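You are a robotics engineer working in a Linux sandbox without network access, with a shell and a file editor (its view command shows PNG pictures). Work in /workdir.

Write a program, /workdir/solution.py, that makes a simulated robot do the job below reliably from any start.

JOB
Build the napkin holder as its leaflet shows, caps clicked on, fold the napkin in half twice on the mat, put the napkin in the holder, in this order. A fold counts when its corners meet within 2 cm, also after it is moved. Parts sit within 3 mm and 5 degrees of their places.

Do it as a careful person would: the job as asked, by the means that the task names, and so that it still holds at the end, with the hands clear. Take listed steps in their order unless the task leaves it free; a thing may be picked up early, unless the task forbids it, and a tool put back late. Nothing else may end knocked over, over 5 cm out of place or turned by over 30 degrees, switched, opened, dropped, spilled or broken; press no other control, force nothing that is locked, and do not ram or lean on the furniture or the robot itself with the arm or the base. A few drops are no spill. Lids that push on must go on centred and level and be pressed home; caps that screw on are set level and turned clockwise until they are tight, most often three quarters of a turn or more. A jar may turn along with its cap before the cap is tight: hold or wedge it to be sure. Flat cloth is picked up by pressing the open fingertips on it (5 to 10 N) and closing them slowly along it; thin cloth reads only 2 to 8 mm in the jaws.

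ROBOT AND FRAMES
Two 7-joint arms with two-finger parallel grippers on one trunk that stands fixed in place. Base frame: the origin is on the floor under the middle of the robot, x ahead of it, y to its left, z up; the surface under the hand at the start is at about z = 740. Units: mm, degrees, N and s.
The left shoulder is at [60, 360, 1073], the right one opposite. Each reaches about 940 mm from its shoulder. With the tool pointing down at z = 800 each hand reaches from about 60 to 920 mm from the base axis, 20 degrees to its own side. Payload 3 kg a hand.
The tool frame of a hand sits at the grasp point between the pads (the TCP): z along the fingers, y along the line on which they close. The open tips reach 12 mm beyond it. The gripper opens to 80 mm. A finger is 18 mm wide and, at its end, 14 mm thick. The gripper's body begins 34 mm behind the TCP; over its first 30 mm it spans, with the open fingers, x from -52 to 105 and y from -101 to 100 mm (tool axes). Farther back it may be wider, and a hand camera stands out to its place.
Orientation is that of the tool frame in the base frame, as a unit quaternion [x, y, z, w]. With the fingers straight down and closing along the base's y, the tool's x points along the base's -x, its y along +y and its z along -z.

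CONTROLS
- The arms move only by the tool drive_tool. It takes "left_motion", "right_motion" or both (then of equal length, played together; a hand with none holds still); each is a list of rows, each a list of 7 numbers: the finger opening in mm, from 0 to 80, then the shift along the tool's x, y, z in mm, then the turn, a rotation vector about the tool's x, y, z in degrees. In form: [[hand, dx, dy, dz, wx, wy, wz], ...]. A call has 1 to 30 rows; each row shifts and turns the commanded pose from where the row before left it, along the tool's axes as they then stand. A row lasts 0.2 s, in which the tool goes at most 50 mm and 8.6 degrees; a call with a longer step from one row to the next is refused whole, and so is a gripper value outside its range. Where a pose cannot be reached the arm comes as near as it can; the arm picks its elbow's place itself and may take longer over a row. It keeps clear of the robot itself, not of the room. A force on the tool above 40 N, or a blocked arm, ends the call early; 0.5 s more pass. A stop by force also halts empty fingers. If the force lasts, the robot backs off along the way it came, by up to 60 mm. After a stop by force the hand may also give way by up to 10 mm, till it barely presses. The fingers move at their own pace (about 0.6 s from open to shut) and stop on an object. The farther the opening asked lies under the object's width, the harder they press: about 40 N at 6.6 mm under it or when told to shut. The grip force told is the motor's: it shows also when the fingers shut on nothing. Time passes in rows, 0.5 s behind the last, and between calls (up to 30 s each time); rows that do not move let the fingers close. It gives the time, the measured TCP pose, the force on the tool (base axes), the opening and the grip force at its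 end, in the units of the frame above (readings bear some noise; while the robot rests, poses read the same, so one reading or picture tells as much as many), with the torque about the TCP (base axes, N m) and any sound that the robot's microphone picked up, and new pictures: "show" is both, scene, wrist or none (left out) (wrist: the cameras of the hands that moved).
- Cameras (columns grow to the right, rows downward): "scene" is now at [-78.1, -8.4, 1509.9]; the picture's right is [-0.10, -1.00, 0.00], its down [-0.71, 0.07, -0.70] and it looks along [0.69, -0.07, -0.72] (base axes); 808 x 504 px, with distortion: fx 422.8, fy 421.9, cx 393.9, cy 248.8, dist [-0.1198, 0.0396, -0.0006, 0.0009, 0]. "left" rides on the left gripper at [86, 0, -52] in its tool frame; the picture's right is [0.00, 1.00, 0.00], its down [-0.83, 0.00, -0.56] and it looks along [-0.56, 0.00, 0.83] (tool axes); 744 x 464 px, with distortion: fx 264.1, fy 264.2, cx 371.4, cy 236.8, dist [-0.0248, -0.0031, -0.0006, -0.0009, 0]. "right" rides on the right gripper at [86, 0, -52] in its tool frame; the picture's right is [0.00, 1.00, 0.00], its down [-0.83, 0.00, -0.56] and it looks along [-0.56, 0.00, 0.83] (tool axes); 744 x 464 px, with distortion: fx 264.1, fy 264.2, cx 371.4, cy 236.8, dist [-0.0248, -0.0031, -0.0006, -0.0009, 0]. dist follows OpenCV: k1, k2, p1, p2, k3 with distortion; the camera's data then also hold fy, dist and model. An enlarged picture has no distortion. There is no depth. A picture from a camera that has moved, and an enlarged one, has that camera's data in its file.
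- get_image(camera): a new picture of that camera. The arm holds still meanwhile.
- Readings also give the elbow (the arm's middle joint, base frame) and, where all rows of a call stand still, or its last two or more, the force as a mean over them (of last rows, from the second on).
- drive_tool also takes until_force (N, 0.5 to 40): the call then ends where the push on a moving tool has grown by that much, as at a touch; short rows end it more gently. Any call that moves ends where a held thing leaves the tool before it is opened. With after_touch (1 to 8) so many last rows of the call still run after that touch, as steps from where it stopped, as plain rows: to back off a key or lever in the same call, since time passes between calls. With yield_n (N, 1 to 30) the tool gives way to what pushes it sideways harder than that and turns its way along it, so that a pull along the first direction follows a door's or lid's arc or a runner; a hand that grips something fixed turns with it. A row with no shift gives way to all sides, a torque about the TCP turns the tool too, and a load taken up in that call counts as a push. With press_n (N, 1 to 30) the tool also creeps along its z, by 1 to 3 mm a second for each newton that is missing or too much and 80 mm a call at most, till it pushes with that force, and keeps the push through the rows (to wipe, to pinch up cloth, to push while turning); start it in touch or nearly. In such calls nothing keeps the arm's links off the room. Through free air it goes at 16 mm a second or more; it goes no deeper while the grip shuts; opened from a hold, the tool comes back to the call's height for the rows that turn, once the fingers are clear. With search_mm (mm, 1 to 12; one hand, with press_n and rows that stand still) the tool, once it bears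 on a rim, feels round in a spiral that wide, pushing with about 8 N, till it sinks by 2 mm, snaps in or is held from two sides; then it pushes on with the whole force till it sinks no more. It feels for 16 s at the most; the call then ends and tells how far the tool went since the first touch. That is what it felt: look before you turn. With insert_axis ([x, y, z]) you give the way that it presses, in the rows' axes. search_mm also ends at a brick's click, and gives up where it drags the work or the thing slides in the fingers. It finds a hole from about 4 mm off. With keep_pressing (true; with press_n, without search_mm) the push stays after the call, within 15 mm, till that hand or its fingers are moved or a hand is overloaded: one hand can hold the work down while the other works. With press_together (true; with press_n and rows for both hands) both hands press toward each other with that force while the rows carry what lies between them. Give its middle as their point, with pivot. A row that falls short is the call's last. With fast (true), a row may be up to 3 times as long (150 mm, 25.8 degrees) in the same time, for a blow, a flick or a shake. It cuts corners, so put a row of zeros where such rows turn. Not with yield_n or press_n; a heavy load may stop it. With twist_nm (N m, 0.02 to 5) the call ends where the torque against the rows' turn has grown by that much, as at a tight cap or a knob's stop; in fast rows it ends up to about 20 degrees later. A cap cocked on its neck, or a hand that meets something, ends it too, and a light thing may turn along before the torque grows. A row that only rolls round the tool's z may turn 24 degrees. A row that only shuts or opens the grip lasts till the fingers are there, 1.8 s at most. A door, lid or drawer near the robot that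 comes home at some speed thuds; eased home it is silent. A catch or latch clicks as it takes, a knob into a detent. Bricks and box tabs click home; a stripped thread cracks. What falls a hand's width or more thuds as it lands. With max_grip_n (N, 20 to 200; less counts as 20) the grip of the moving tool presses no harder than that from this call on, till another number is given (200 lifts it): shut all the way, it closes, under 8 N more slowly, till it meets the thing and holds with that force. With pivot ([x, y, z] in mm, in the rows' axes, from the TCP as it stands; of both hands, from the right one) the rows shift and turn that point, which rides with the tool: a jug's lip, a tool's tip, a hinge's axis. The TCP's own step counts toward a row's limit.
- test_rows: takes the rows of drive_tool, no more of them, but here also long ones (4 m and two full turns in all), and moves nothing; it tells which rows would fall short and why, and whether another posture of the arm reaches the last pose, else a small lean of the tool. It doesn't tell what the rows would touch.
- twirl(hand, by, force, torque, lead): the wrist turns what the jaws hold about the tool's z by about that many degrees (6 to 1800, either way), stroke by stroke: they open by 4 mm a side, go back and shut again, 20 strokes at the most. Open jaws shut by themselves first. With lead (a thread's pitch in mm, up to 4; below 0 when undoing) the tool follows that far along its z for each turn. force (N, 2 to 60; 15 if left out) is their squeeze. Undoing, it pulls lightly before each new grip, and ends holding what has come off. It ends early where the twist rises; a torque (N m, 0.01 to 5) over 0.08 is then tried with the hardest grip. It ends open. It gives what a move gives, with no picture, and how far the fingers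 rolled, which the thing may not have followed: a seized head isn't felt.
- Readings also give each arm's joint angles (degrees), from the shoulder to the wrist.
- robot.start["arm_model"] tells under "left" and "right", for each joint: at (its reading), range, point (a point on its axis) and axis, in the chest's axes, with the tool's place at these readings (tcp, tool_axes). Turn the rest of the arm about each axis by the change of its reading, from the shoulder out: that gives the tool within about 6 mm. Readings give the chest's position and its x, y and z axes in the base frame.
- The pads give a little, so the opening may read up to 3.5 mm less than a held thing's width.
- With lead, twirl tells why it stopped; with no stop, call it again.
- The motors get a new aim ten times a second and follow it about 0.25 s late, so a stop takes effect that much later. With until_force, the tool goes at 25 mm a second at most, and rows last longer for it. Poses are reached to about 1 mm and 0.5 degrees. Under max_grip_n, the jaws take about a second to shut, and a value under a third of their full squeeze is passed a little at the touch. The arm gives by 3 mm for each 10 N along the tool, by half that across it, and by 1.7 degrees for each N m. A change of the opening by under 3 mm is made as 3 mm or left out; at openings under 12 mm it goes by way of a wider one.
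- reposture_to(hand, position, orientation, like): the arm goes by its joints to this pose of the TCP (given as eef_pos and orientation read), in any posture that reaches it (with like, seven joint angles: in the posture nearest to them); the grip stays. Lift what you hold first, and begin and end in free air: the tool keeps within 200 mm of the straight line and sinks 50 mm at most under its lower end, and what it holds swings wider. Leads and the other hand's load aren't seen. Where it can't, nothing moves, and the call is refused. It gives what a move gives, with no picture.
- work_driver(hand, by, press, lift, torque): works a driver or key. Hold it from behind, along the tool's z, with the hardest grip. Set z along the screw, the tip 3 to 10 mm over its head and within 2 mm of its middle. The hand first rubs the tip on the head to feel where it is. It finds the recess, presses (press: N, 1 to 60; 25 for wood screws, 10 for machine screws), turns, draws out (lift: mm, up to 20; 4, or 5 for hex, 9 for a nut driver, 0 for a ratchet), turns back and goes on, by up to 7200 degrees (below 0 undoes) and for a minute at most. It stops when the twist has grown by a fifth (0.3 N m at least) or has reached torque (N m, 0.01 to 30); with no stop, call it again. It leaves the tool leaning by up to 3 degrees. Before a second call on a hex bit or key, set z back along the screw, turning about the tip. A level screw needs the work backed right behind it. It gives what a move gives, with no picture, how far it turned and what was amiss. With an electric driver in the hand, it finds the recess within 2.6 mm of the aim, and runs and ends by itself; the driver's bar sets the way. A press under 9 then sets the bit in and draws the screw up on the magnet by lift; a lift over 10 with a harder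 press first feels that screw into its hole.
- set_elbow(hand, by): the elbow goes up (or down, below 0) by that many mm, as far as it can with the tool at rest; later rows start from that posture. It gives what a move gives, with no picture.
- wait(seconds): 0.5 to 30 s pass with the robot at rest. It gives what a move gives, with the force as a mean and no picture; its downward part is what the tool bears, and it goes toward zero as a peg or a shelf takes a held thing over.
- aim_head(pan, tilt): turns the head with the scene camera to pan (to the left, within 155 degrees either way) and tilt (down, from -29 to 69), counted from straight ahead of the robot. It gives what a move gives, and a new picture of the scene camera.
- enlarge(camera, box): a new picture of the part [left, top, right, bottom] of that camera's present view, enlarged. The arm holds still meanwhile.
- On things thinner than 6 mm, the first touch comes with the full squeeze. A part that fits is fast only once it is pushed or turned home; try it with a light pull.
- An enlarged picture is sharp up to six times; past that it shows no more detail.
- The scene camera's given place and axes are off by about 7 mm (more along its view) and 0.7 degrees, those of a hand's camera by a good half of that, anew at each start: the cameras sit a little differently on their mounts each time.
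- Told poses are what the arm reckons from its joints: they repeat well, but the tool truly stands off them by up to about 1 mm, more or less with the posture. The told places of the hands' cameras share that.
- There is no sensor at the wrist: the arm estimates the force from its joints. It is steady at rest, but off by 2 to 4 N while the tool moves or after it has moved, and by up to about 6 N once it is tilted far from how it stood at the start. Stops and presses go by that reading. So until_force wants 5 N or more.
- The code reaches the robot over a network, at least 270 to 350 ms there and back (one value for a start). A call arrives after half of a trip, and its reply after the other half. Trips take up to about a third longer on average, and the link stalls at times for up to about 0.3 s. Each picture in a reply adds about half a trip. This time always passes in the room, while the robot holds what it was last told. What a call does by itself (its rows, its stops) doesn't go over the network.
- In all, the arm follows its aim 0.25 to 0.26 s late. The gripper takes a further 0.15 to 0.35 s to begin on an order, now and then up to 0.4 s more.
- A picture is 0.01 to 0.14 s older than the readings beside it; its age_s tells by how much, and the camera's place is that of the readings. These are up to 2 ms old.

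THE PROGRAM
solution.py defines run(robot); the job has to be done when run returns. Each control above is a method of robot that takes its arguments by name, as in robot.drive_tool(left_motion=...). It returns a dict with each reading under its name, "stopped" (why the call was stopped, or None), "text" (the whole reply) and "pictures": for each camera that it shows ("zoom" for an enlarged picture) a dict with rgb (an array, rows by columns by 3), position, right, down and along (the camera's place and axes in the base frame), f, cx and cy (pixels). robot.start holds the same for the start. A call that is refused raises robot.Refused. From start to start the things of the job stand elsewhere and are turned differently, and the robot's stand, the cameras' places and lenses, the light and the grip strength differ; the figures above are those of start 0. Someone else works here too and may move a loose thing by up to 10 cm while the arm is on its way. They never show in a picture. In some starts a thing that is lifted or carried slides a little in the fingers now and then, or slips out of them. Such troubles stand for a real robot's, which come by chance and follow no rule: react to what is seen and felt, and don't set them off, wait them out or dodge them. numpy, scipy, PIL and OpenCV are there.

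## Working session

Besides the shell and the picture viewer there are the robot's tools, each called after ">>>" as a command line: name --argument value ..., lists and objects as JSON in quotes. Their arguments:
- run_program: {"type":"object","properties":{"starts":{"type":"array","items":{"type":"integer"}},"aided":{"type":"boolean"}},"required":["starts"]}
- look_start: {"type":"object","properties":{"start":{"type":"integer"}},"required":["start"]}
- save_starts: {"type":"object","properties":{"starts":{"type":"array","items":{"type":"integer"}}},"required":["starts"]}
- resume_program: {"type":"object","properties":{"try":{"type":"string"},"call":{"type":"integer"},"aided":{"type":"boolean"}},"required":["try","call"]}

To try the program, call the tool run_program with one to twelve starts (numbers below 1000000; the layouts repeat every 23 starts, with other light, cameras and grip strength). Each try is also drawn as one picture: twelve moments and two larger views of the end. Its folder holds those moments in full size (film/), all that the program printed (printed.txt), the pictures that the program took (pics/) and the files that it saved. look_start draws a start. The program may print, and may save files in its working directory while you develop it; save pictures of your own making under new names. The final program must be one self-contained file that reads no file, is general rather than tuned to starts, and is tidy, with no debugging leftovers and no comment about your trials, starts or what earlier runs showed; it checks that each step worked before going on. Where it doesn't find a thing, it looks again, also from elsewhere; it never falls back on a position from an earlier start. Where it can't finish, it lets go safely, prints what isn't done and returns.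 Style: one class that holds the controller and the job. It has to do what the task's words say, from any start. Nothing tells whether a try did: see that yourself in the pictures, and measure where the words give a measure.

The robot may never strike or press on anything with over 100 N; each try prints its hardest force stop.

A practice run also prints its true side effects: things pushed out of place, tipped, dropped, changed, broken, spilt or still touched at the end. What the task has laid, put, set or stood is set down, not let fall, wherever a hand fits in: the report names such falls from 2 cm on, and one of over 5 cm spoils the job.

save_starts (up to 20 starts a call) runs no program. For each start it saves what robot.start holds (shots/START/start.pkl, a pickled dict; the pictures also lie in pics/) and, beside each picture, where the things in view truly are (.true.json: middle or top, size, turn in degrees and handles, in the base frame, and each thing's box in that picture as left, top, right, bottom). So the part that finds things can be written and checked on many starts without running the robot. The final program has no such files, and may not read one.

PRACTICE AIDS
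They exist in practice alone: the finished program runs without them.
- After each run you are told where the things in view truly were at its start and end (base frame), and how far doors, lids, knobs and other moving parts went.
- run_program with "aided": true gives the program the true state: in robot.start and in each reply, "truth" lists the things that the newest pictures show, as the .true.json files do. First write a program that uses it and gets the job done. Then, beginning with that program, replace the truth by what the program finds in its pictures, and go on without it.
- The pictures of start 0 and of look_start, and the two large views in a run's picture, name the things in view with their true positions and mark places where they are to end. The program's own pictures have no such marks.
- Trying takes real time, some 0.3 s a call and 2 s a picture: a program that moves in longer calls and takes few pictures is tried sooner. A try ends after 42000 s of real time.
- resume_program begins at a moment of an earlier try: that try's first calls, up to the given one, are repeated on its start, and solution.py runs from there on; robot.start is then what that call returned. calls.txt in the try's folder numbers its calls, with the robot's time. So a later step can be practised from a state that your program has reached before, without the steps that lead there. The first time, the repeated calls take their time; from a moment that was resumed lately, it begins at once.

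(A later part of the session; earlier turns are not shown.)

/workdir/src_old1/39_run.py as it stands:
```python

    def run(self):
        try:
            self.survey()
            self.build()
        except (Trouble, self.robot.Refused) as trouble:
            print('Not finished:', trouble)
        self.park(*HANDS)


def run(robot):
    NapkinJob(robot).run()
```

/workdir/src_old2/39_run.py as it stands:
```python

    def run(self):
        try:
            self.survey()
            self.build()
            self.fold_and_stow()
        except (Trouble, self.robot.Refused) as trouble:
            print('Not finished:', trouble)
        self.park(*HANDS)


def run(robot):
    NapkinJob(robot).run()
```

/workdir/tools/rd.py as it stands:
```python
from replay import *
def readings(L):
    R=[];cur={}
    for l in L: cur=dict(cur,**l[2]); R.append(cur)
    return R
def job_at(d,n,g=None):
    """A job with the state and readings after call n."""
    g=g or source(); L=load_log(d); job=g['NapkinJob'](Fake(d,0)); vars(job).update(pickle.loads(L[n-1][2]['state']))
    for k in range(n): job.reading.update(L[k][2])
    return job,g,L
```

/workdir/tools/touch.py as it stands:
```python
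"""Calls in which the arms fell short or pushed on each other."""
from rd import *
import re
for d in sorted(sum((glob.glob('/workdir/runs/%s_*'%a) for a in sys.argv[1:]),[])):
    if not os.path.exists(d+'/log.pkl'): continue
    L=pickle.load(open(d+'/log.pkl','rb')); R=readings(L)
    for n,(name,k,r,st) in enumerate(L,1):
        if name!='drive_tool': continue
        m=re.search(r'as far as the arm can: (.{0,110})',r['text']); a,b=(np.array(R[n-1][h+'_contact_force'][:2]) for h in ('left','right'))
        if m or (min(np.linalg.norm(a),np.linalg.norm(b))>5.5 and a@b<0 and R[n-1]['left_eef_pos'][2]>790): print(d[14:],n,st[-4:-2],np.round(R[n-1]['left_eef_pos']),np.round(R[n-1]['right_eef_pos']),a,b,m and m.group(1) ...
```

```bash
cd /workdir; cat dev/results.txt; grep -h "TEST" runs/192_start104/spy.txt | cut -c1-420 | head -3; cd tools; python touch.py 192 | cut -c1-220
```

```text
116 !a step failed again and ag#213
120 !a move was stopped: stoppe#153 !cap isn't where it was#160 !no cap can be brought to a#197 !cap isn't where it was#203 !no cap can be brought to a#214 !cap isn't where it was#220 !cap isn't where it was#231 !no cap can be brought to a#242 !cap isn't where it was#248 !cap isn't where it was#259 !no cap can be brought to a#270 !cap isn't where it was#276 !no cap can be brought to a#287 !cap isn't where it was#295 !no cap can be brought to a#306 !a step failed again and ag#306
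135 !a move was stopped: stoppe#118 !cap isn't where it was#208 !no cap can be brought to a#219 !cap isn't where it was#227 !no cap can be brought to a#238 !cap isn't where it was#248 !no cap can be brought to a#259 !cap isn't where it was#267 !no cap can be brought to a#278 !cap isn't where it was#286 !no cap can be brought to a#297 !cap isn't where it was#307 !no cap can be brought to a#318 !cap isn't where it was#326 !a step failed again and ag#327
118 f1:e6@236 !hands can't get at napkin#256 !hands can't get at napkin#258 !hands can't get at napkin#260 !a step failed again and ag#260
130 f1:e6@245 !a step failed again and ag#270
133 f1:e7@226 f2:e13@268 way1 room[30,30,20,30] 
   fence@292 H167~5 y3 !a move was stopped: stoppe#297
123 !jaws missed part#170 f1:e8@235 f2:e10@277 way1 room[30,20,20,20] 
   mid@297 H163~8 y10 z16 e11 t19 x[127,116,121,118] !a move was stopped: stoppe#315
104 !a move was stopped: stoppe#89 f1:e6@241 !napkin's lower layer doesn#270 !napkin's lower layer doesn#288 f2:e10@321 way-1 room[0,30,30,20] 
   high@342 !a hand fell short of its g#346
137 f1:e6@243 f2:e26@290 way1 room[30,20,20,30] 
   high@312 H176~29 y127 z16 e151 t29 x[165,166,150,148] 
   mid@328 H179~32 y147 z16 e155 t37 x[160,166,151,150] 
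   fence@344 !a move was stopped: stoppe#345
117 f1:e8@216 f2:e8@259 way1 room[30,20,30,30] 
   mid@283 H159~9 y7 z16 e18 t26 x[155,137,150,148] 
   fence@301 H159~10 y8 z16 e5 t14 x[152,149,149,147] 
   high@317 H162~8 y7 z16 e4 t13 x[153,150,150,149] 
   mid@333 H163~9 y10 z16 e10 t15 x[156,147,154,152] 
   fence@349 H160~10 y9 z16 e5 t13 x[154,150,151,149] 
   high@365 H167~7 y9 !a move was stopped: stoppe#371
134 !jaws missed part#179 f1:e6@241 f2:e9@284 way1 room[30,30,20,30] 
   high@308 H166~5 y4 z16 e8 t16 x[155,147,152,151] 
   mid@324 H167~5 y5 z16 e4 t13 x[153,149,149,150] 
   fence@340 H165~33 y21 z16 e22 t20 x[141,159,157,155] 
   high@357 H182~49 y104 z16 e134 t49 x[134,166,166,167] 
   mid@373 H187~36 y120 z16 e132 t54 x[146,166,176,177] 
   fence@395 !a move was stopped: stoppe#396
115 !a move was stopped: stoppe#27 !jaws missed part#192 f1:e7@268 f2:e23@316 way1 room[30,30,20,30] 
   fence@339 H166~7 y6 z16 e21 t18 x[152,139,134,148] 
   high@355 H165~8 y9 z16 e5 t14 x[153,151,148,150] 
   mid@372 H165~7 y7 z16 e6 t14 x[152,152,149,148] 
   fence@388 H164~7 y7 z16 e4 t13 x[151,150,148,149] 
   high@404 H166~7 y5 z16 e5 t13 x[153,152,149,150] 
   mid@420 H165~7 y5 z16 e5 t13 x[152,151,148,148]
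#329 TEST 30 {'stopped': None, 'text': 'left hand would fall short: row 1 (row 1: the arm would meet the other arm; short by 12.0 mm and 0.0 degrees; no clear posture reaches the last pose from here)\nright hand would fall short: row 1 (row 1: the arm would meet the other arm; short by 12.0 mm and 0.0 degrees; another posture of the arm reaches the last pose)', 'left hand would fall short': 'row 1 (row 1: the arm wou
#329 TEST 20 {'stopped': None, 'text': 'left hand would fall short: row 4, 5 (row 4: the arm would meet the other arm; short by 69.0 mm and 0.0 degrees; no clear posture reaches the last pose from here)', 'left hand would fall short': 'row 4, 5 (row 4: the arm would meet the other arm; short by 69.0 mm and 0.0 degrees; no clear posture reaches the last pose from here)', 'truth': [{'name': 'holder', 'centre': [613.0, 
#329 TEST 10 {'stopped': None, 'text': 'left hand would fall short: row 4, 5, 6 (row 4: the arm would meet the other arm; short by 14.0 mm and 0.0 degrees; no clear posture reaches the last pose from here)', 'left hand would fall short': 'row 4, 5, 6 (row 4: the arm would meet the other arm; short by 14.0 mm and 0.0 degrees; no clear posture reaches the last pose from here)', 'truth': [{'name': 'holder', 'centre': [6
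192_start104 344 ['mp2', 'move_pair'] [ 494. -171.  996.] [ 482. -314.  995.] [-3.5 -7.8] [-0.3  9.9] row 21: the arm would meet the other arm; short by 10.0 mm and 0.0 deg
192_start104 345 ['mp2', 'move_pair'] [ 479. -192.  969.] [ 464. -335.  960.] [ -4.2 -13.3] [ 0.4 13.4] row 3: the arm would meet the other arm; short by 11.0 mm and 0.0 degr
192_start104 346 ['mp2', 'move_pair'] [ 477. -194.  965.] [ 461. -339.  954.] [ -4.8 -13.7] [-0.6 14.5] row 1: the arm would meet the other arm; short by 8.0 mm and 0.0 degre
192_start115 356 ['mp2', 'move_pair'] [ 493. -164.  923.] [ 496. -304.  930.] [-1.5  0.9] [-1.8  0.1] row 12: the arm would meet the other arm; short by 8.0 mm and 0.0 degr
192_start137 219 ['park', 'travel'] [398. 483. 860.] [402. 279. 884.] [ 0.3 -1.5] [0.8 1.1] row 2: the arm would meet the other arm; short by 16.0 mm and 0.0 degr
```

```bash
cd /workdir; wc -c src/*; cat src/00_head.py src/10_geo.py src/28_arm.py
```

```text
 1834 src/00_head.py
 3659 src/10_geo.py
 3977 src/20_cam.py
12036 src/25_models.py
12961 src/27_find.py
 6030 src/28_arm.py
19658 src/30_job.py
13666 src/32_build.py
17956 src/34_napkin.py
  936 src/39_run.py
92713 total
"""Builds the napkin holder, folds the napkin twice on the mat and lays it in the holder."""
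import functools
import itertools

import cv2
import numpy as np
from scipy import ndimage
from scipy.spatial.transform import Rotation

HANDS = ('left', 'right')
SIDE = {'left': 1, 'right': -1}
DOWN = np.diag([-1.0, 1.0, -1.0])
TABLE, TABLE_FRONT, MAT_HALF = 740.0, 285.0, 205.0

# The kit, in mm. Heights count from the underside of each part.
BASE_HALF, FLOOR, POST_AT, POST_HALF, POST_TOP, PEG_TOP = 123.0, 8.0, 110.1, 12.0, 48.0, 56.0
PANEL_HALF, PANEL_THICK, PANEL_HIGH, RACK_FLOOR = 103.0, 6.0, 39.0, 4.0
CAP_RADIUS, CAP_SIDE, CAP_HIGH = 10.8, 11.0, 20.0

# Colours as (log R/B, log G*G/(R*B)), once the camera's cast is taken out.
COLOURS = {'table': (-0.09, 0.31), 'wood': (0.61, 0.17), 'mat': (0.60, -0.08),
           'blue': (-0.27, 0.13), 'white': (0.05, 0.01), 'check': (-0.18, -0.09)}

# The arms: limits of reach and wrist turn, and heights of the TCP.
MOST_STRETCH, MOST_TWIST = 705.0, 146.0
TRAVEL, HOVER = 900.0, 835.0

# The napkin is held this far inside its sides. On the open side of its first fold, the fingertips take the lower
# layer along only at the very edge; then they hold it farther in. A crease is taken this deep.
INSET, AT_EDGE, OPEN_INSET, CREASE_DEPTH = 17.0, -3.0, 12.0, 11.0

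# The hands lay the hanging napkin down along a path of (ahead, height). It starts shallow, so that the free edges
# trail instead of tucking under; in the holder they trail over the far wall. A low drag at the end draws the
# layers even. The cloth then covers SPAN ahead.
DRAG = ((24, 16), (3, 16), (0, 19))
MAT_PATH = ((255, 178), (238, 161), (180, 145), (140, 124), (92, 86), (50, 48), (34, 22)) + DRAG
HOLDER_PATH = ((215, 190), (170, 170), (135, 150), (100, 122), (70, 88), (48, 52), (34, 20)) + DRAG
SPAN = (-15, 152)


# ---------------------------------------------------------------- geometry

def vec(*values):
    return np.array(values, float)


def at(point, z):
    """The place above or below a point at height z."""
    return vec(point[0], point[1], z)


def norm(v):
    return np.sqrt(np.square(v).sum(-1))


def unit(v):
    return v / np.maximum(norm(v), 1e-9)[..., None]


def heading(degrees):
    """The level unit vector that points at this angle."""
    return vec(np.cos(np.radians(degrees)), np.sin(np.radians(degrees)), 0)


def bearing(v):
    return np.degrees(np.arctan2(v[1], v[0]))


def wrap(degrees, period=360):
    return (degrees + period / 2) % period - period / 2


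def turn(rotvec):
    return cv2.Rodrigues(np.radians(vec(*rotvec)))[0]


def rotvec_of(axes):
    return np.degrees(Rotation.from_matrix(axes).as_rotvec())


def spin(degrees):
    c, s, _ = heading(degrees)
    return np.array([[c, -s, 0], [s, c, 0], [0, 0, 1]])


def frame(origin, axes=np.eye(3)):
    """A 4 x 4 pose."""
    pose = np.eye(4)
    pose[:3, :3], pose[:3, 3] = axes, origin
    return pose


def inverse(pose):
    return frame(-pose[:3, :3].T @ pose[:3, 3], pose[:3, :3].T)


def apply(pose, points):
    return np.asarray(points, float) @ pose[:3, :3].T + pose[:3, 3]


def nudged(pose, step):
    """The pose, shifted by step[:3] and turned by step[3:] in its own axes."""
    return pose @ frame(step[:3], turn(step[3:]))


def yaw_of(pose):
    return bearing(pose[:, 0])


def tool(point, yaw, lean=0.0, toward=0.0):
    """A tool pose with the fingers down. At yaw 0 the camera is on the robot's side;
    the fingers lean by `lean` degrees toward the bearing `toward`."""
    return frame(point, turn(lean * heading(toward - 90)) @ spin(yaw) @ DOWN)


def yaw_and_lean(pose):
    """Splits a tool pose's orientation into its yaw and the rotation vector of its lean."""
    axis = vec(pose[1, 2], -pose[0, 2], 0)
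    lean = unit(axis) * np.degrees(np.arctan2(norm(axis), -pose[2, 2]))
    return yaw_of(turn(-lean) @ pose[:3, :3] @ DOWN), lean


def shifted(pose, shift):
    return frame(pose[:3, 3] + shift, pose[:3, :3])


def raised(pose, z):
    return frame(at(pose[:3, 3], z), pose[:3, :3])


def slide(middle, shift, angle):
    """Motions that shift a thing and turn it about its middle, from none to the whole in eight steps."""
    return [frame(middle + shift * t, spin(angle * t)) @ frame(-middle) for t in np.linspace(0, 1, 9)]


def box(pose, x, y, z):
    """A box that spans these intervals in the given frame: its middle's pose and half sizes."""
    spans = np.array([x, y, z], float)
    return pose @ frame(spans.mean(1)), np.abs(spans[:, 1] - spans[:, 0]) / 2


def moved_boxes(pose, boxes):
    return [(pose @ middle, half) for middle, half in boxes]


def distance_to_boxes(boxes, points):
    """Signed distance from each point to the nearest box."""
    nearest = np.full(len(points), np.inf)
    for middle, half in boxes:
        excess = np.abs((points - middle[:3, 3]) @ middle[:3, :3]) - half
        nearest = np.minimum(nearest, norm(np.maximum(excess, 0)) + np.minimum(excess.max(1), 0))
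    return nearest


def hidden(boxes, eye, points):
    """Whether a box stands between the eye and each point."""
    blocked = np.zeros(len(points), bool)
    for middle, half in boxes:
        start = (eye - middle[:3, 3]) @ middle[:3, :3]
        ray = (points - eye) @ middle[:3, :3] + 1e-9
        one, other = (-half - start) / ray, (half - start) / ray
        enter, leave = np.minimum(one, other).max(1), np.maximum(one, other).min(1)
        blocked |= (enter < leave) & (enter < 1) & (leave > 0)
    return blocked


# ---------------------------------------------------------------- the arms

def shoulder(hand):
    return vec(60, 360 * SIDE[hand], 1073)


def stretch(hand, pose):
    """The distance from the shoulder to the wrist joint with the tool at this pose."""
    fingers = pose[:3, 2]
    back = shoulder(hand) - pose[:3, 3] + 207 * fingers
    return norm(back - 88 * unit(back - (back @ fingers) * fingers))


def twist(hand, pose):
    """How far the wrist's last joint is from the middle of its range at this pose."""
    return wrap(SIDE[hand] * (yaw_and_lean(pose)[0] - bearing(pose[:3, 3] - shoulder(hand))) + 45)


def strain(hand, pose):
    """A cost that grows as the arm nears its limits."""
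    length, turned = stretch(hand, pose), abs(twist(hand, pose))
    if length > MOST_STRETCH or turned > MOST_TWIST:
        return np.inf
    return (max(0, length - 660, 320 - length) / 12) ** 2 + (max(0, turned - 100) / 20) ** 2 + length / 500


def within_reach(hand, pose):
    """The pose, drawn in toward the shoulder as far as needed."""
    while stretch(hand, pose) > MOST_STRETCH - 15:
        pose = shifted(pose, 5 * unit(at(shoulder(hand) - pose[:3, 3], 0)))
    return pose


def leaning(hand, point, yaw):
    """The tool at this point and yaw, leaning no more than the arm needs to reach it."""
    toward = bearing(point - shoulder(hand))
    return next((pose for pose in (tool(point, yaw, lean, toward) for lean in range(30))
                 if stretch(hand, pose) < MOST_STRETCH - 8), tool(point, yaw, 30, toward))


def way_point(hand, pose):
    """A pose as seven numbers that can be blended: position, yaw within the wrist's range, lean."""
    yaw = bearing(pose[:3, 3] - shoulder(hand)) + SIDE[hand] * (twist(hand, pose) - 45)
    return np.r_[pose[:3, 3], yaw, yaw_and_lean(pose)[1]]


def motion_rows(points, openings):
    """The rows of drive_tool that lead through these way points."""
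    poses = [frame(p[:3], turn(p[4:]) @ spin(p[3]) @ DOWN) for p in points]
    steps = [inverse(a) @ b for a, b in zip(poses, poses[1:])]
    return [np.r_[opening, step[:3, 3], rotvec_of(step[:3, :3])].tolist() for opening, step in zip(openings, steps)]


def misfit(one, other):
    """Distance and angle between two poses."""
    step = inverse(one) @ other
    return norm(step[:3, 3]), norm(rotvec_of(step[:3, :3]))


def surface_points(boxes):
    points = [np.zeros((0, 3))]
    for middle, half in boxes:
        axes = [np.linspace(-h, h, 2 + int(h / 4)) for h in half]
        grid = np.stack(np.meshgrid(*axes), -1).reshape(-1, 3)
        points.append(apply(middle, grid[(np.abs(grid) > half - 1e-6).any(1)]))
    return np.concatenate(points)


@functools.lru_cache(maxsize=None)
def room_around_hand(opening):
    """The distance to the hand on a 4 mm grid in the tool's frame, and where that grid begins."""
    grid = np.stack(np.mgrid[-80:133:4, -128:129:4, -260:41:4], -1)
    return distance_to_boxes(hand_boxes(opening), grid.reshape(-1, 3)).reshape(grid.shape[:3]), grid[0, 0, 0]


def crowding(pose, opening, obstacles):
    """A cost that grows as the hand at this pose nears the obstacles."""
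    distances, origin = room_around_hand(opening)
    room = ndimage.map_coordinates(distances, ((apply(inverse(pose), obstacles) - origin) / 4).T, order=1, cval=99).min(initial=99)
    return np.inf if room < 2 else (max(0, 14 - room) / 3) ** 2


def cheapest(options, extra_cost, enough=12):
    """Of (cost, option) pairs, the one that costs least with its extra cost. That is only worked out
    where it can matter, and only till there are enough workable options."""
    best = (np.inf, None)
    for cost, option in sorted(options, key=lambda pair: pair[0]):
        if cost >= best[0] or not enough:
            break
        cost += extra_cost(option)
        enough -= cost < np.inf
        best = min(best, (cost, option), key=lambda pair: pair[0])
    return best


def hand_pair(grip, half, height, ahead=0.0):
    """The tools on either side of a frame on the table, with their cameras outward. One that leans stands higher."""
    poses = {}
    for hand in HANDS:
        pose = leaning(hand, apply(grip, (ahead, SIDE[hand] * half, height)), yaw_of(grip) - 90 * SIDE[hand])
        poses[hand] = shifted(pose, (0, 0, 0.4 * norm(yaw_and_lean(pose)[1]) * (height < 50)))
    return poses


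def pair_distance(grip, half, ahead=0.0):
    """How far from its shoulder the farther hand of such a pair is."""
    return max(norm((apply(grip, (ahead, SIDE[hand] * half, 0)) - shoulder(hand))[:2]) for hand in HANDS)


def arms_cost(poses):
    """A cost that grows as the wrists and forearms, taken as discs seen from above, near each other."""
    along, inward, radii = vec((0, 0, 50), (-88, 0, 55), (-88, 85, 45), (-200, 70, 40), (-300, 0, 60)).T
    discs = []
    for hand, pose in poses.items():
        flange = at(pose[:3, 3] - 207 * pose[:3, 2], 0)
        forearm = frame(flange, spin(bearing(flange - shoulder(hand)) - SIDE[hand] * 20))
        discs.append(apply(forearm, np.c_[along, -SIDE[hand] * inward, 0 * along]))
    room = (norm(discs[0][:, None] - discs[1]) - radii[:, None] - radii).min()
    return np.inf if room < 0 else (max(0, 30 - room) / 8) ** 2


def pair_cost(poses, opening, obstacles):
    return arms_cost(poses) + sum(crowding(pose, opening, obstacles) + strain(hand, pose) / 10 + (norm(yaw_and_lean(pose)[1]) / 12) ** 2
                                  for hand, pose in poses.items())


def path_cost(release, way, path, half, obstacles):
    """The cost of the worst station as a pair of hands lays the napkin down and opens."""
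    return max(pair_cost(hand_pair(release, half, height, way * ahead), 4 if ahead > 0 else 30, obstacles) for ahead, height in path)


def cloth_outline(release, way, half, far=SPAN[1]):
    """About where the napkin lies once it is released."""
    corners = ((SPAN[0], -1), (far, -1), (far, 1), (SPAN[0], 1))
    return apply(release, [(way * ahead, way * side * (half + INSET), 0) for ahead, side in corners])
```

```bash
cd /workdir; cat src/34_napkin.py src/39_run.py
```

```text
    # ------------------------------------------------------------ the napkin

    def see_napkin(self):
        """Measures the napkin's corners from above, and the first time also the mat."""
        for attempt in range(2):
            if self.napkin is None or attempt:
                spotted = (find_napkin(masked(view, grown(self.built_boxes(), 15)), (600, 200), (340, 480)) for view in self.overviews())
                self.napkin = next((found[0] for found in spotted if found), self.napkin)
            if self.napkin is None:
                break
            middle = self.napkin.mean(0)
            for view in self.views('left', middle - (40, 0, 0), heights=(1070,)):
                view = masked(view, grown(self.built_boxes(), 3))
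                self.mat = find_mat(view) if self.mat is None else self.mat
                found = find_napkin(view, middle[:2], 330)
                if found and self.mat is not None:
                    self.napkin = found[0]
                    return found[1]
        raise Trouble("the napkin isn't found")

    def sheets(self):
        """For each way to face the napkin: a frame in its middle with y along a mid line, and its half sizes."""
        for k in range(4):
            a, b, c, d = np.roll(self.napkin, k, 0)
            along, across = (b + c - a - d) / 2, (c + d - a - b) / 2
            yield frame(self.napkin.mean(0), spin(bearing(across) - 90)), norm(along) / 2, norm(across) / 2

    def insets(self, sheet, open_inset):
        """How far inside the sheet's sides each hand takes it."""
        return {hand: open_inset if SIDE[hand] * sheet[:3, 1] @ self.open_side > 0.7 else INSET for hand in HANDS}

    def grip_on(self, sheet, width, open_inset=OPEN_INSET):
        """The frame between the hands on the sheet's y axis, and half their distance."""
        left, right = (width - inset for inset in self.insets(sheet, open_inset).values())
        return sheet @ frame((0, (left - right) / 2, 0)), (left + right) / 2

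    def room_for_cloth(self, outline):
        """How far an outline on the table keeps from the holder and from the table's rim."""
        points = (outline + (np.roll(outline, -1, 0) - outline) * np.linspace(0, 1, 7)[:-1, None, None]).reshape(-1, 3)
        holder = np.abs(apply(inverse(self.holder), points)[:, :2]).max(1).min() - BASE_HALF
        return min(holder, outline[:, 0].min() - TABLE_FRONT, self.mat[1, 3] + MAT_HALF + 100 - outline[:, 1].max())

    def plan_press(self, hand, spots, motions, obstacles):
        """The cost and pose for a hand to press on one of these spots, the first being best, and follow the motions."""
        options = []
        for (rank, spot), lean, yaw in itertools.product(enumerate(spots), (0, 10, 20, 28), range(-180, 180, 30)):
            pose = tool(at(spot, TABLE + 14 + 0.4 * lean), yaw, lean, bearing(spot - shoulder(hand)))
            effort = max(strain(hand, motion @ pose) for motion in (motions[0], motions[-1]))
            options.append((rank + lean / 5 + effort / 5 + abs(twist(hand, motions[len(motions) // 2] @ pose)) / 100, pose))
        return cheapest(options, lambda pose: max(crowding(motion @ pose, 20, obstacles) + strain(hand, motion @ pose) / 50
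                                                  for motion in motions), enough=4)

    def plan_pinch(self):
        """Where to pinch the next crease, and how to slide the napkin first if the hands can't get at it.
        Returns the crease's frame, half its length, and the hands' ways for sliding or None."""
        obstacles, options = self.obstacles(), []
        room = min(self.room_for_cloth(self.napkin), 12) - 2
        for sheet, length, width in self.sheets():
            for angle in range(-100, 101, 10):
                yaw = wrap(yaw_of(sheet) + angle)
                if width > 1.5 * length or abs(yaw) > 45:
                    continue
                for dx, dy in itertools.product(range(-300, 61, 20), range(-120, 121, 20)):
                    distance = pair_distance(frame(sheet[:3, 3] + (dx, dy, 0), spin(yaw)), width - INSET)
                    effort = 3 + abs(angle) / 15 + np.hypot(dx, dy) / 60 + (max(0, distance - 735) / 15) ** 2
                    if distance < 765:
                        options.append(((yaw / 25) ** 2 + effort * any((angle, dx, dy)),
                                        dict(sheet=sheet, length=length, width=width, angle=angle, shift=vec(dx, dy, 0))))

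        def extra_cost(option):
            sheet, length, width = option['sheet'], option['length'], option['width']
            motions = slide(sheet[:3, 3], option['shift'], option['angle'])
            grip, half = self.grip_on(sheet, width)
            cost = pair_cost(hand_pair(motions[-1] @ grip, half, 13), 50, obstacles)
            if cost == np.inf or not (option['angle'] or option['shift'].any()):
                return cost
            if any(self.room_for_cloth(apply(motion, self.napkin)) < room for motion in motions):
                return np.inf
            option['ways'] = {}
            for hand in HANDS:
                if self.folds:
                    end = np.sign(sheet[1, 0]) * SIDE[hand]
                    spots = [(end * (length - inset), 0, 0) for inset in (30, 55)]
                else:
                    spots = [(back - length, SIDE[hand] * (width - inset), 0) for back in (25, 65) for inset in (25, 55, 85)]
                effort, pose = self.plan_press(hand, apply(sheet, spots), motions, obstacles)
                if pose is None:
                    return np.inf
                cost, option['ways'][hand] = cost + effort, [motion @ pose for motion in motions]
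            return cost + max(arms_cost(dict(zip(HANDS, poses))) for poses in zip(*option['ways'].values()))

        _, option = cheapest(options, extra_cost, enough=6)
        if option is None:
            corner, middle = min(self.napkin, key=lambda corner: corner[0]), self.napkin.mean(0)
            motions = slide(middle, vec(min(380 - corner[0], -20), np.clip(self.mat[1, 3] + 30 - middle[1], -80, 80), 0), 0)
            _, pose = self.plan_press('left', [corner + 40 * unit(middle - corner)], motions, obstacles)
            if pose is None or corner[0] < 340:
                raise Trouble("the hands can't get at the napkin")
            return None, None, {'left': [motion @ pose for motion in motions]}
        return option['sheet'], option['width'], option.get('ways')

    def hover_over_napkin(self, poses, opening):
        """Brings the hands over these poses. Returns whether the napkin still lies where it was measured."""
        self.grip = dict.fromkeys(HANDS, float(opening))
        if len(poses) > 1:
            apart = poses['left'][:3, 3] - poses['right'][:3, 3]
            spread = unit(apart) * max(0, 150 - norm(apart) / 2)
            self.travel({hand: within_reach(hand, raised(shifted(pose, SIDE[hand] * spread), TRAVEL)) for hand, pose in poses.items()})
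            for hand in HANDS:
                self.swing_elbow(hand, 50)
            self.move({hand: [raised(pose, HOVER + 15)] for hand, pose in poses.items()})
        else:
            self.travel({hand: raised(pose, HOVER + 15) for hand, pose in poses.items()})
        others = {hand: moved_boxes(self.pose(other), hand_boxes(opening)) for hand, other in zip(HANDS, HANDS[::-1])}
        return all(napkin_lies_at(masked(self.look(hand), grown(self.built_boxes() + others[hand], 5)), self.napkin) for hand in poses)

    def drag(self, ways):
        """Slides the napkin with the fingertips pressed on it."""
        if not self.hover_over_napkin({hand: way[0] for hand, way in ways.items()}, 20):
            return
        self.move({hand: [shifted(way[0], (0, 0, 25)), shifted(way[0], (0, 0, 3))] for hand, way in ways.items()}, step=20)
        self.hold_still(ways, 5, press_n=4)
        self.drive({hand: [raised(pose, self.pose(hand)[2, 3]) for pose in way[1:]] for hand, way in ways.items()}, step=20, press_n=4)
        motion = ways['left'][-1] @ inverse(ways['left'][0])
        self.napkin = apply(motion, self.napkin)
        self.crease, self.open_side = motion[:3, :3] @ self.crease, motion[:3, :3] @ self.open_side
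        self.rise(HANDS, 860)

    def plan_stow(self, half):
        """Where to release the napkin in the holder, to which side of the hands it is to lie, and their path."""
        obstacles, options = self.obstacles(above=TABLE + FLOOR + 9), []
        square = frame(at(self.holder[:3, 3], TABLE + FLOOR), spin(wrap(yaw_of(self.holder), 90)))
        for way, aside, lowest in itertools.product((1, -1), range(-8, 9, 4), range(16, 53, 4)):
            release = square @ frame((-way * 60, aside, 0))
            path = [(ahead, max(height, lowest)) for ahead, height in HOLDER_PATH]
            options.append((lowest + (max(0, pair_distance(release, half) - 740) / 15) ** 2, (release, way, path)))
        _, option = cheapest(options, lambda option: path_cost(*option, half, obstacles), enough=40)
        if option is None:
            raise Trouble("the hands can't reach into the holder")
        return option

    def plan_lay(self, half):
        """Where on the mat to release the folded napkin, and to which side of the hands it is to lie."""
        obstacles, options = self.obstacles(), []
        for way, yaw in itertools.product((1, -1), range(-50, 51, 10)):
            later = (yaw / 30) ** 2 if self.folds else ((abs(yaw) - 25) / 20) ** 2
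            for x, y in itertools.product(range(-130, 131, 10), repeat=2):
                release = frame(apply(self.mat, (x, y, 0)), spin(yaw)) @ frame((-way * sum(SPAN) / 2, 0, 0))
                overhang = np.abs(apply(inverse(self.mat), cloth_outline(release, way, half))[:, :2]).max() - MAT_HALF
                distance = pair_distance(release, half)
                if overhang < 25 and (distance < 790 or not self.folds):
                    cost = (max(0, overhang + 8) / 6) ** 2 + (max(0, distance - 740) / 15) ** 2 + distance / 200
                    cost += (max(0, pair_distance(release, half, way * MAT_PATH[0][0]) - 760) / 40) ** 2
                    options.append((later + cost, (release, way)))

        def extra_cost(option):
            room = self.room_for_cloth(cloth_outline(*option, half, MAT_PATH[0][0]))
            if room < 12:
                return np.inf
            return path_cost(*option, MAT_PATH, half, obstacles) + (max(0, 35 - room) / 10) ** 2

        _, option = cheapest(options, extra_cost, enough=30)
        if option is None:
            raise Trouble('there is no room on the mat')
        return option

    def move_pair(self, stations, half, **options):
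        """Takes both hands through stations of (frame on the table, ahead, height)."""
        pairs = [hand_pair(grip, half, height, ahead) for grip, ahead, height in stations]
        self.move({hand: [pair[hand] for pair in pairs] for hand in HANDS}, **options)

    def fit_to_edges(self, grip, half, open_inset, way=0):
        """Corrects the hands' places by a close look from each at the napkin's side under the fingers, and at
        the crease too if the napkin lies to one side (`way`) of it."""
        self.move_pair([(grip, 0, 46)], half, step=20)
        places = []
        for hand, inset in self.insets(grip, open_inset).items():
            view, place = masked(self.look(hand), grown(self.built_boxes(), 2)), grip @ frame((0, SIDE[hand] * half, 0))
            sides = [edge_offset(view, place @ frame((ahead, SIDE[hand] * inset, 0), spin(90 * SIDE[hand])), 19)
                     for ahead in ([way * 32] if way else [-27, 27])]
            crease = edge_offset(view, place @ frame((-way * CREASE_DEPTH, -SIDE[hand] * 10, 0), spin(90 + 90 * way)), 16) if way else 0
            if crease is None or None in sides:
                raise Trouble("the napkin's edge isn't where it was")
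            places.append(apply(place, (-way * crease, SIDE[hand] * min(sides), 0)))
        left, right = places
        return frame((left + right) / 2, spin(bearing(left - right) - 90)), norm(left - right) / 2

    def gather(self, opening):
        """Moves the jaws slowly to this opening while the fingertips press on the cloth."""
        for _ in range(3):
            ramps = {hand: np.linspace(self.grip[hand], opening, 1 + max(1, round(abs(self.grip[hand] - opening) / 4.2))) for hand in HANDS}
            count = max(map(len, ramps.values()))
            rows = {hand + '_motion': [[float(w)] + [0] * 6 for w in np.pad(ramp, (2, count + 1 - len(ramp)), 'edge')] for hand, ramp in ramps.items()}
            stopped = self.call('drive_tool', **rows, press_n=7, keep_pressing=True)['stopped']
            self.grip = {hand: float(np.clip(self.width(hand), opening, 80) if stopped else opening) for hand in HANDS}
            if not stopped:
                return
        raise Trouble("the jaws don't gather the cloth")

    def pinch_up(self, grip, half):
        """Raises a ridge along the napkin's mid line with both hands, and takes it.
        A ridge of two layers is taken anew by its faces, which keeps the layers even."""
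        self.move_pair([(grip, 0, 20)], half, step=20, tolerance=2.5)
        self.move_pair([(grip, 0, 16)], half, step=5, tolerance=2.5)
        self.hold_still(HANDS, 4, press_n=7, keep_pressing=True)
        self.gather(26)
        if not self.folds:
            self.gather(0)
            if min(map(self.width, HANDS)) < 1:
                self.gather(50)
                raise Trouble("the jaws don't hold the napkin")
            return grip, half
        hand = max(HANDS, key=lambda hand: SIDE[hand] * grip[:3, 1] @ self.open_side)
        if room_under_arch(self.look(hand)) < 8:
            self.gather(50)
            raise Trouble("the napkin's lower layer doesn't rise")
        self.gather(16)
        self.move_pair([(grip, 0, 24)], half, step=8)
        self.set_grip(HANDS, 30)
        inward = (OPEN_INSET - AT_EDGE) / 2
        grip, half = grip @ frame((0, -SIDE[hand] * inward, 0)), half - inward
        self.clamp(grip, half)
        return grip, half

    def clamp(self, grip, half):
        """Lowers the open jaws round a ridge or crease, clear of the table, and shuts them slowly on its faces."""
        wide = int(self.grip['left'])
        for height in (18, 16.5):
            self.move_pair([(grip, 0, 23)], half, step=8)
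            self.move_pair([(grip, 0, height)], half, step=4)
            rows = [[opening] + [0] * 6 for opening in (*range(wide - 6, 11, -6), 2, 2, 2)]
            self.call('drive_tool', left_motion=rows, right_motion=rows)
            self.grip = dict.fromkeys(HANDS, 2.0)
            if self.holds_cloth():
                return
            self.move_pair([(grip, 0, 21)], half, step=4)
            self.set_grip(HANDS, wide)
        raise Trouble("the jaws don't hold all the layers")

    def holds_cloth(self):
        return all(self.reading[hand + '_finger_force'] > 1.2 and 1 < self.width(hand) < 7 for hand in HANDS)

    def take_crease(self):
        """Takes the last crease, which bulges up from the mat, with both hands."""
        sheet, length, width = max((s for s in self.sheets() if s[0][0, 0] > 0), key=lambda s: abs(s[0][:3, 0] @ self.crease))
        way = -np.sign(sheet[:3, 0] @ self.crease)
        grip, half = self.grip_on(sheet @ frame((-way * (length - CREASE_DEPTH), 0, 0)), width)
        if not self.hover_over_napkin(hand_pair(grip, half, 0), 42):
            raise Trouble("the napkin isn't where it was")
        grip, half = self.fit_to_edges(grip, half, OPEN_INSET, way)
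        self.clamp(grip, half)
        return grip, half

    def lay_cloth(self, grip, half, release, way, path):
        """Lifts the held napkin till it hangs free, carries it over, lays it down along the path and opens the jaws."""
        stations = [(release, way * ahead, height) for ahead, height in path]
        height = 255 if self.folds == 2 else 205
        self.move_pair([(grip, 0, 110), (grip, 0, height)], half, step=15, tolerance=6)
        start = release @ frame((stations[0][1], 0, 0))
        motions = slide(grip[:3, 3], at(start[:3, 3] - grip[:3, 3], 0), wrap(yaw_of(start) - yaw_of(grip)))
        self.move_pair([(motion @ grip, 0, height) for motion in motions[1:]] + stations[:1], half, step=18)
        self.hold_still(HANDS, 3)
        self.move_pair([station for station in stations[1:] if abs(station[1]) > 25], half, step=12)
        self.move_pair([station for station in stations[1:] if abs(station[1]) <= 25], half, step=6)
        self.set_grip(HANDS, 30)
        self.open_side = release[:3, :3] @ grip[:3, :3].T @ self.open_side
        self.napkin, self.crease = cloth_outline(release, way, half), -way * release[:3, 0]

    def fold(self):
        for _ in range(6):
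            self.see_napkin()
            sheet, width, ways = self.plan_pinch()
            if ways:
                self.drag(ways)
            elif self.hover_over_napkin(hand_pair(*self.grip_on(sheet, width, AT_EDGE), 0), 50):
                break
        else:
            raise Trouble("the napkin can't be brought within reach")
        release, way = self.plan_lay(self.grip_on(sheet, width)[1])
        grip, half = self.pinch_up(*self.fit_to_edges(*self.grip_on(sheet, width, AT_EDGE), AT_EDGE))
        self.lay_cloth(grip, half, release, way, MAT_PATH)
        self.folds += 1
        if self.folds == 1:
            self.open_side = -self.crease
        self.rise(HANDS, 870)

    def stow(self):
        """Takes the folded napkin by its last crease and lays it into the holder."""
        self.measure_holder('right')
        self.see_napkin()
        grip, half = self.take_crease()
        self.lay_cloth(grip, half, *self.plan_stow(half))
        self.stowed = True
        self.rise(HANDS, 870)

    def fold_and_stow(self):
        self.persist(self.fold, lambda: self.folds == 2, 8)
        self.persist(self.stow, lambda: self.stowed, 4)

    # ------------------------------------------------------------ the whole job

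    def left_to_do(self):
        counts = ((4 - len(self.seated), 'panel(s) to slot in'), (4 - len(self.clicked), 'cap(s) to click on'),
                  (2 - self.folds, 'fold(s) to make'), (1 - self.stowed, 'napkin to lay in the holder'))
        return ', '.join(f'{count} {what}' for count, what in counts if count)

    def run(self):
        try:
            self.persist(self.survey, lambda: len(self.mount) == 2, 3)
            self.build()
            self.fold_and_stow()
        except (Trouble, self.robot.Refused) as trouble:
            print(trouble)
        try:
            self.free_hands()
            self.park(*HANDS)
        except (Trouble, self.robot.Refused) as trouble:
            print(trouble)
        print(f'Not done: {self.left_to_do()}.' if self.left_to_do() else 'Done.')


def run(robot):
    NapkinJob(robot).run()
```

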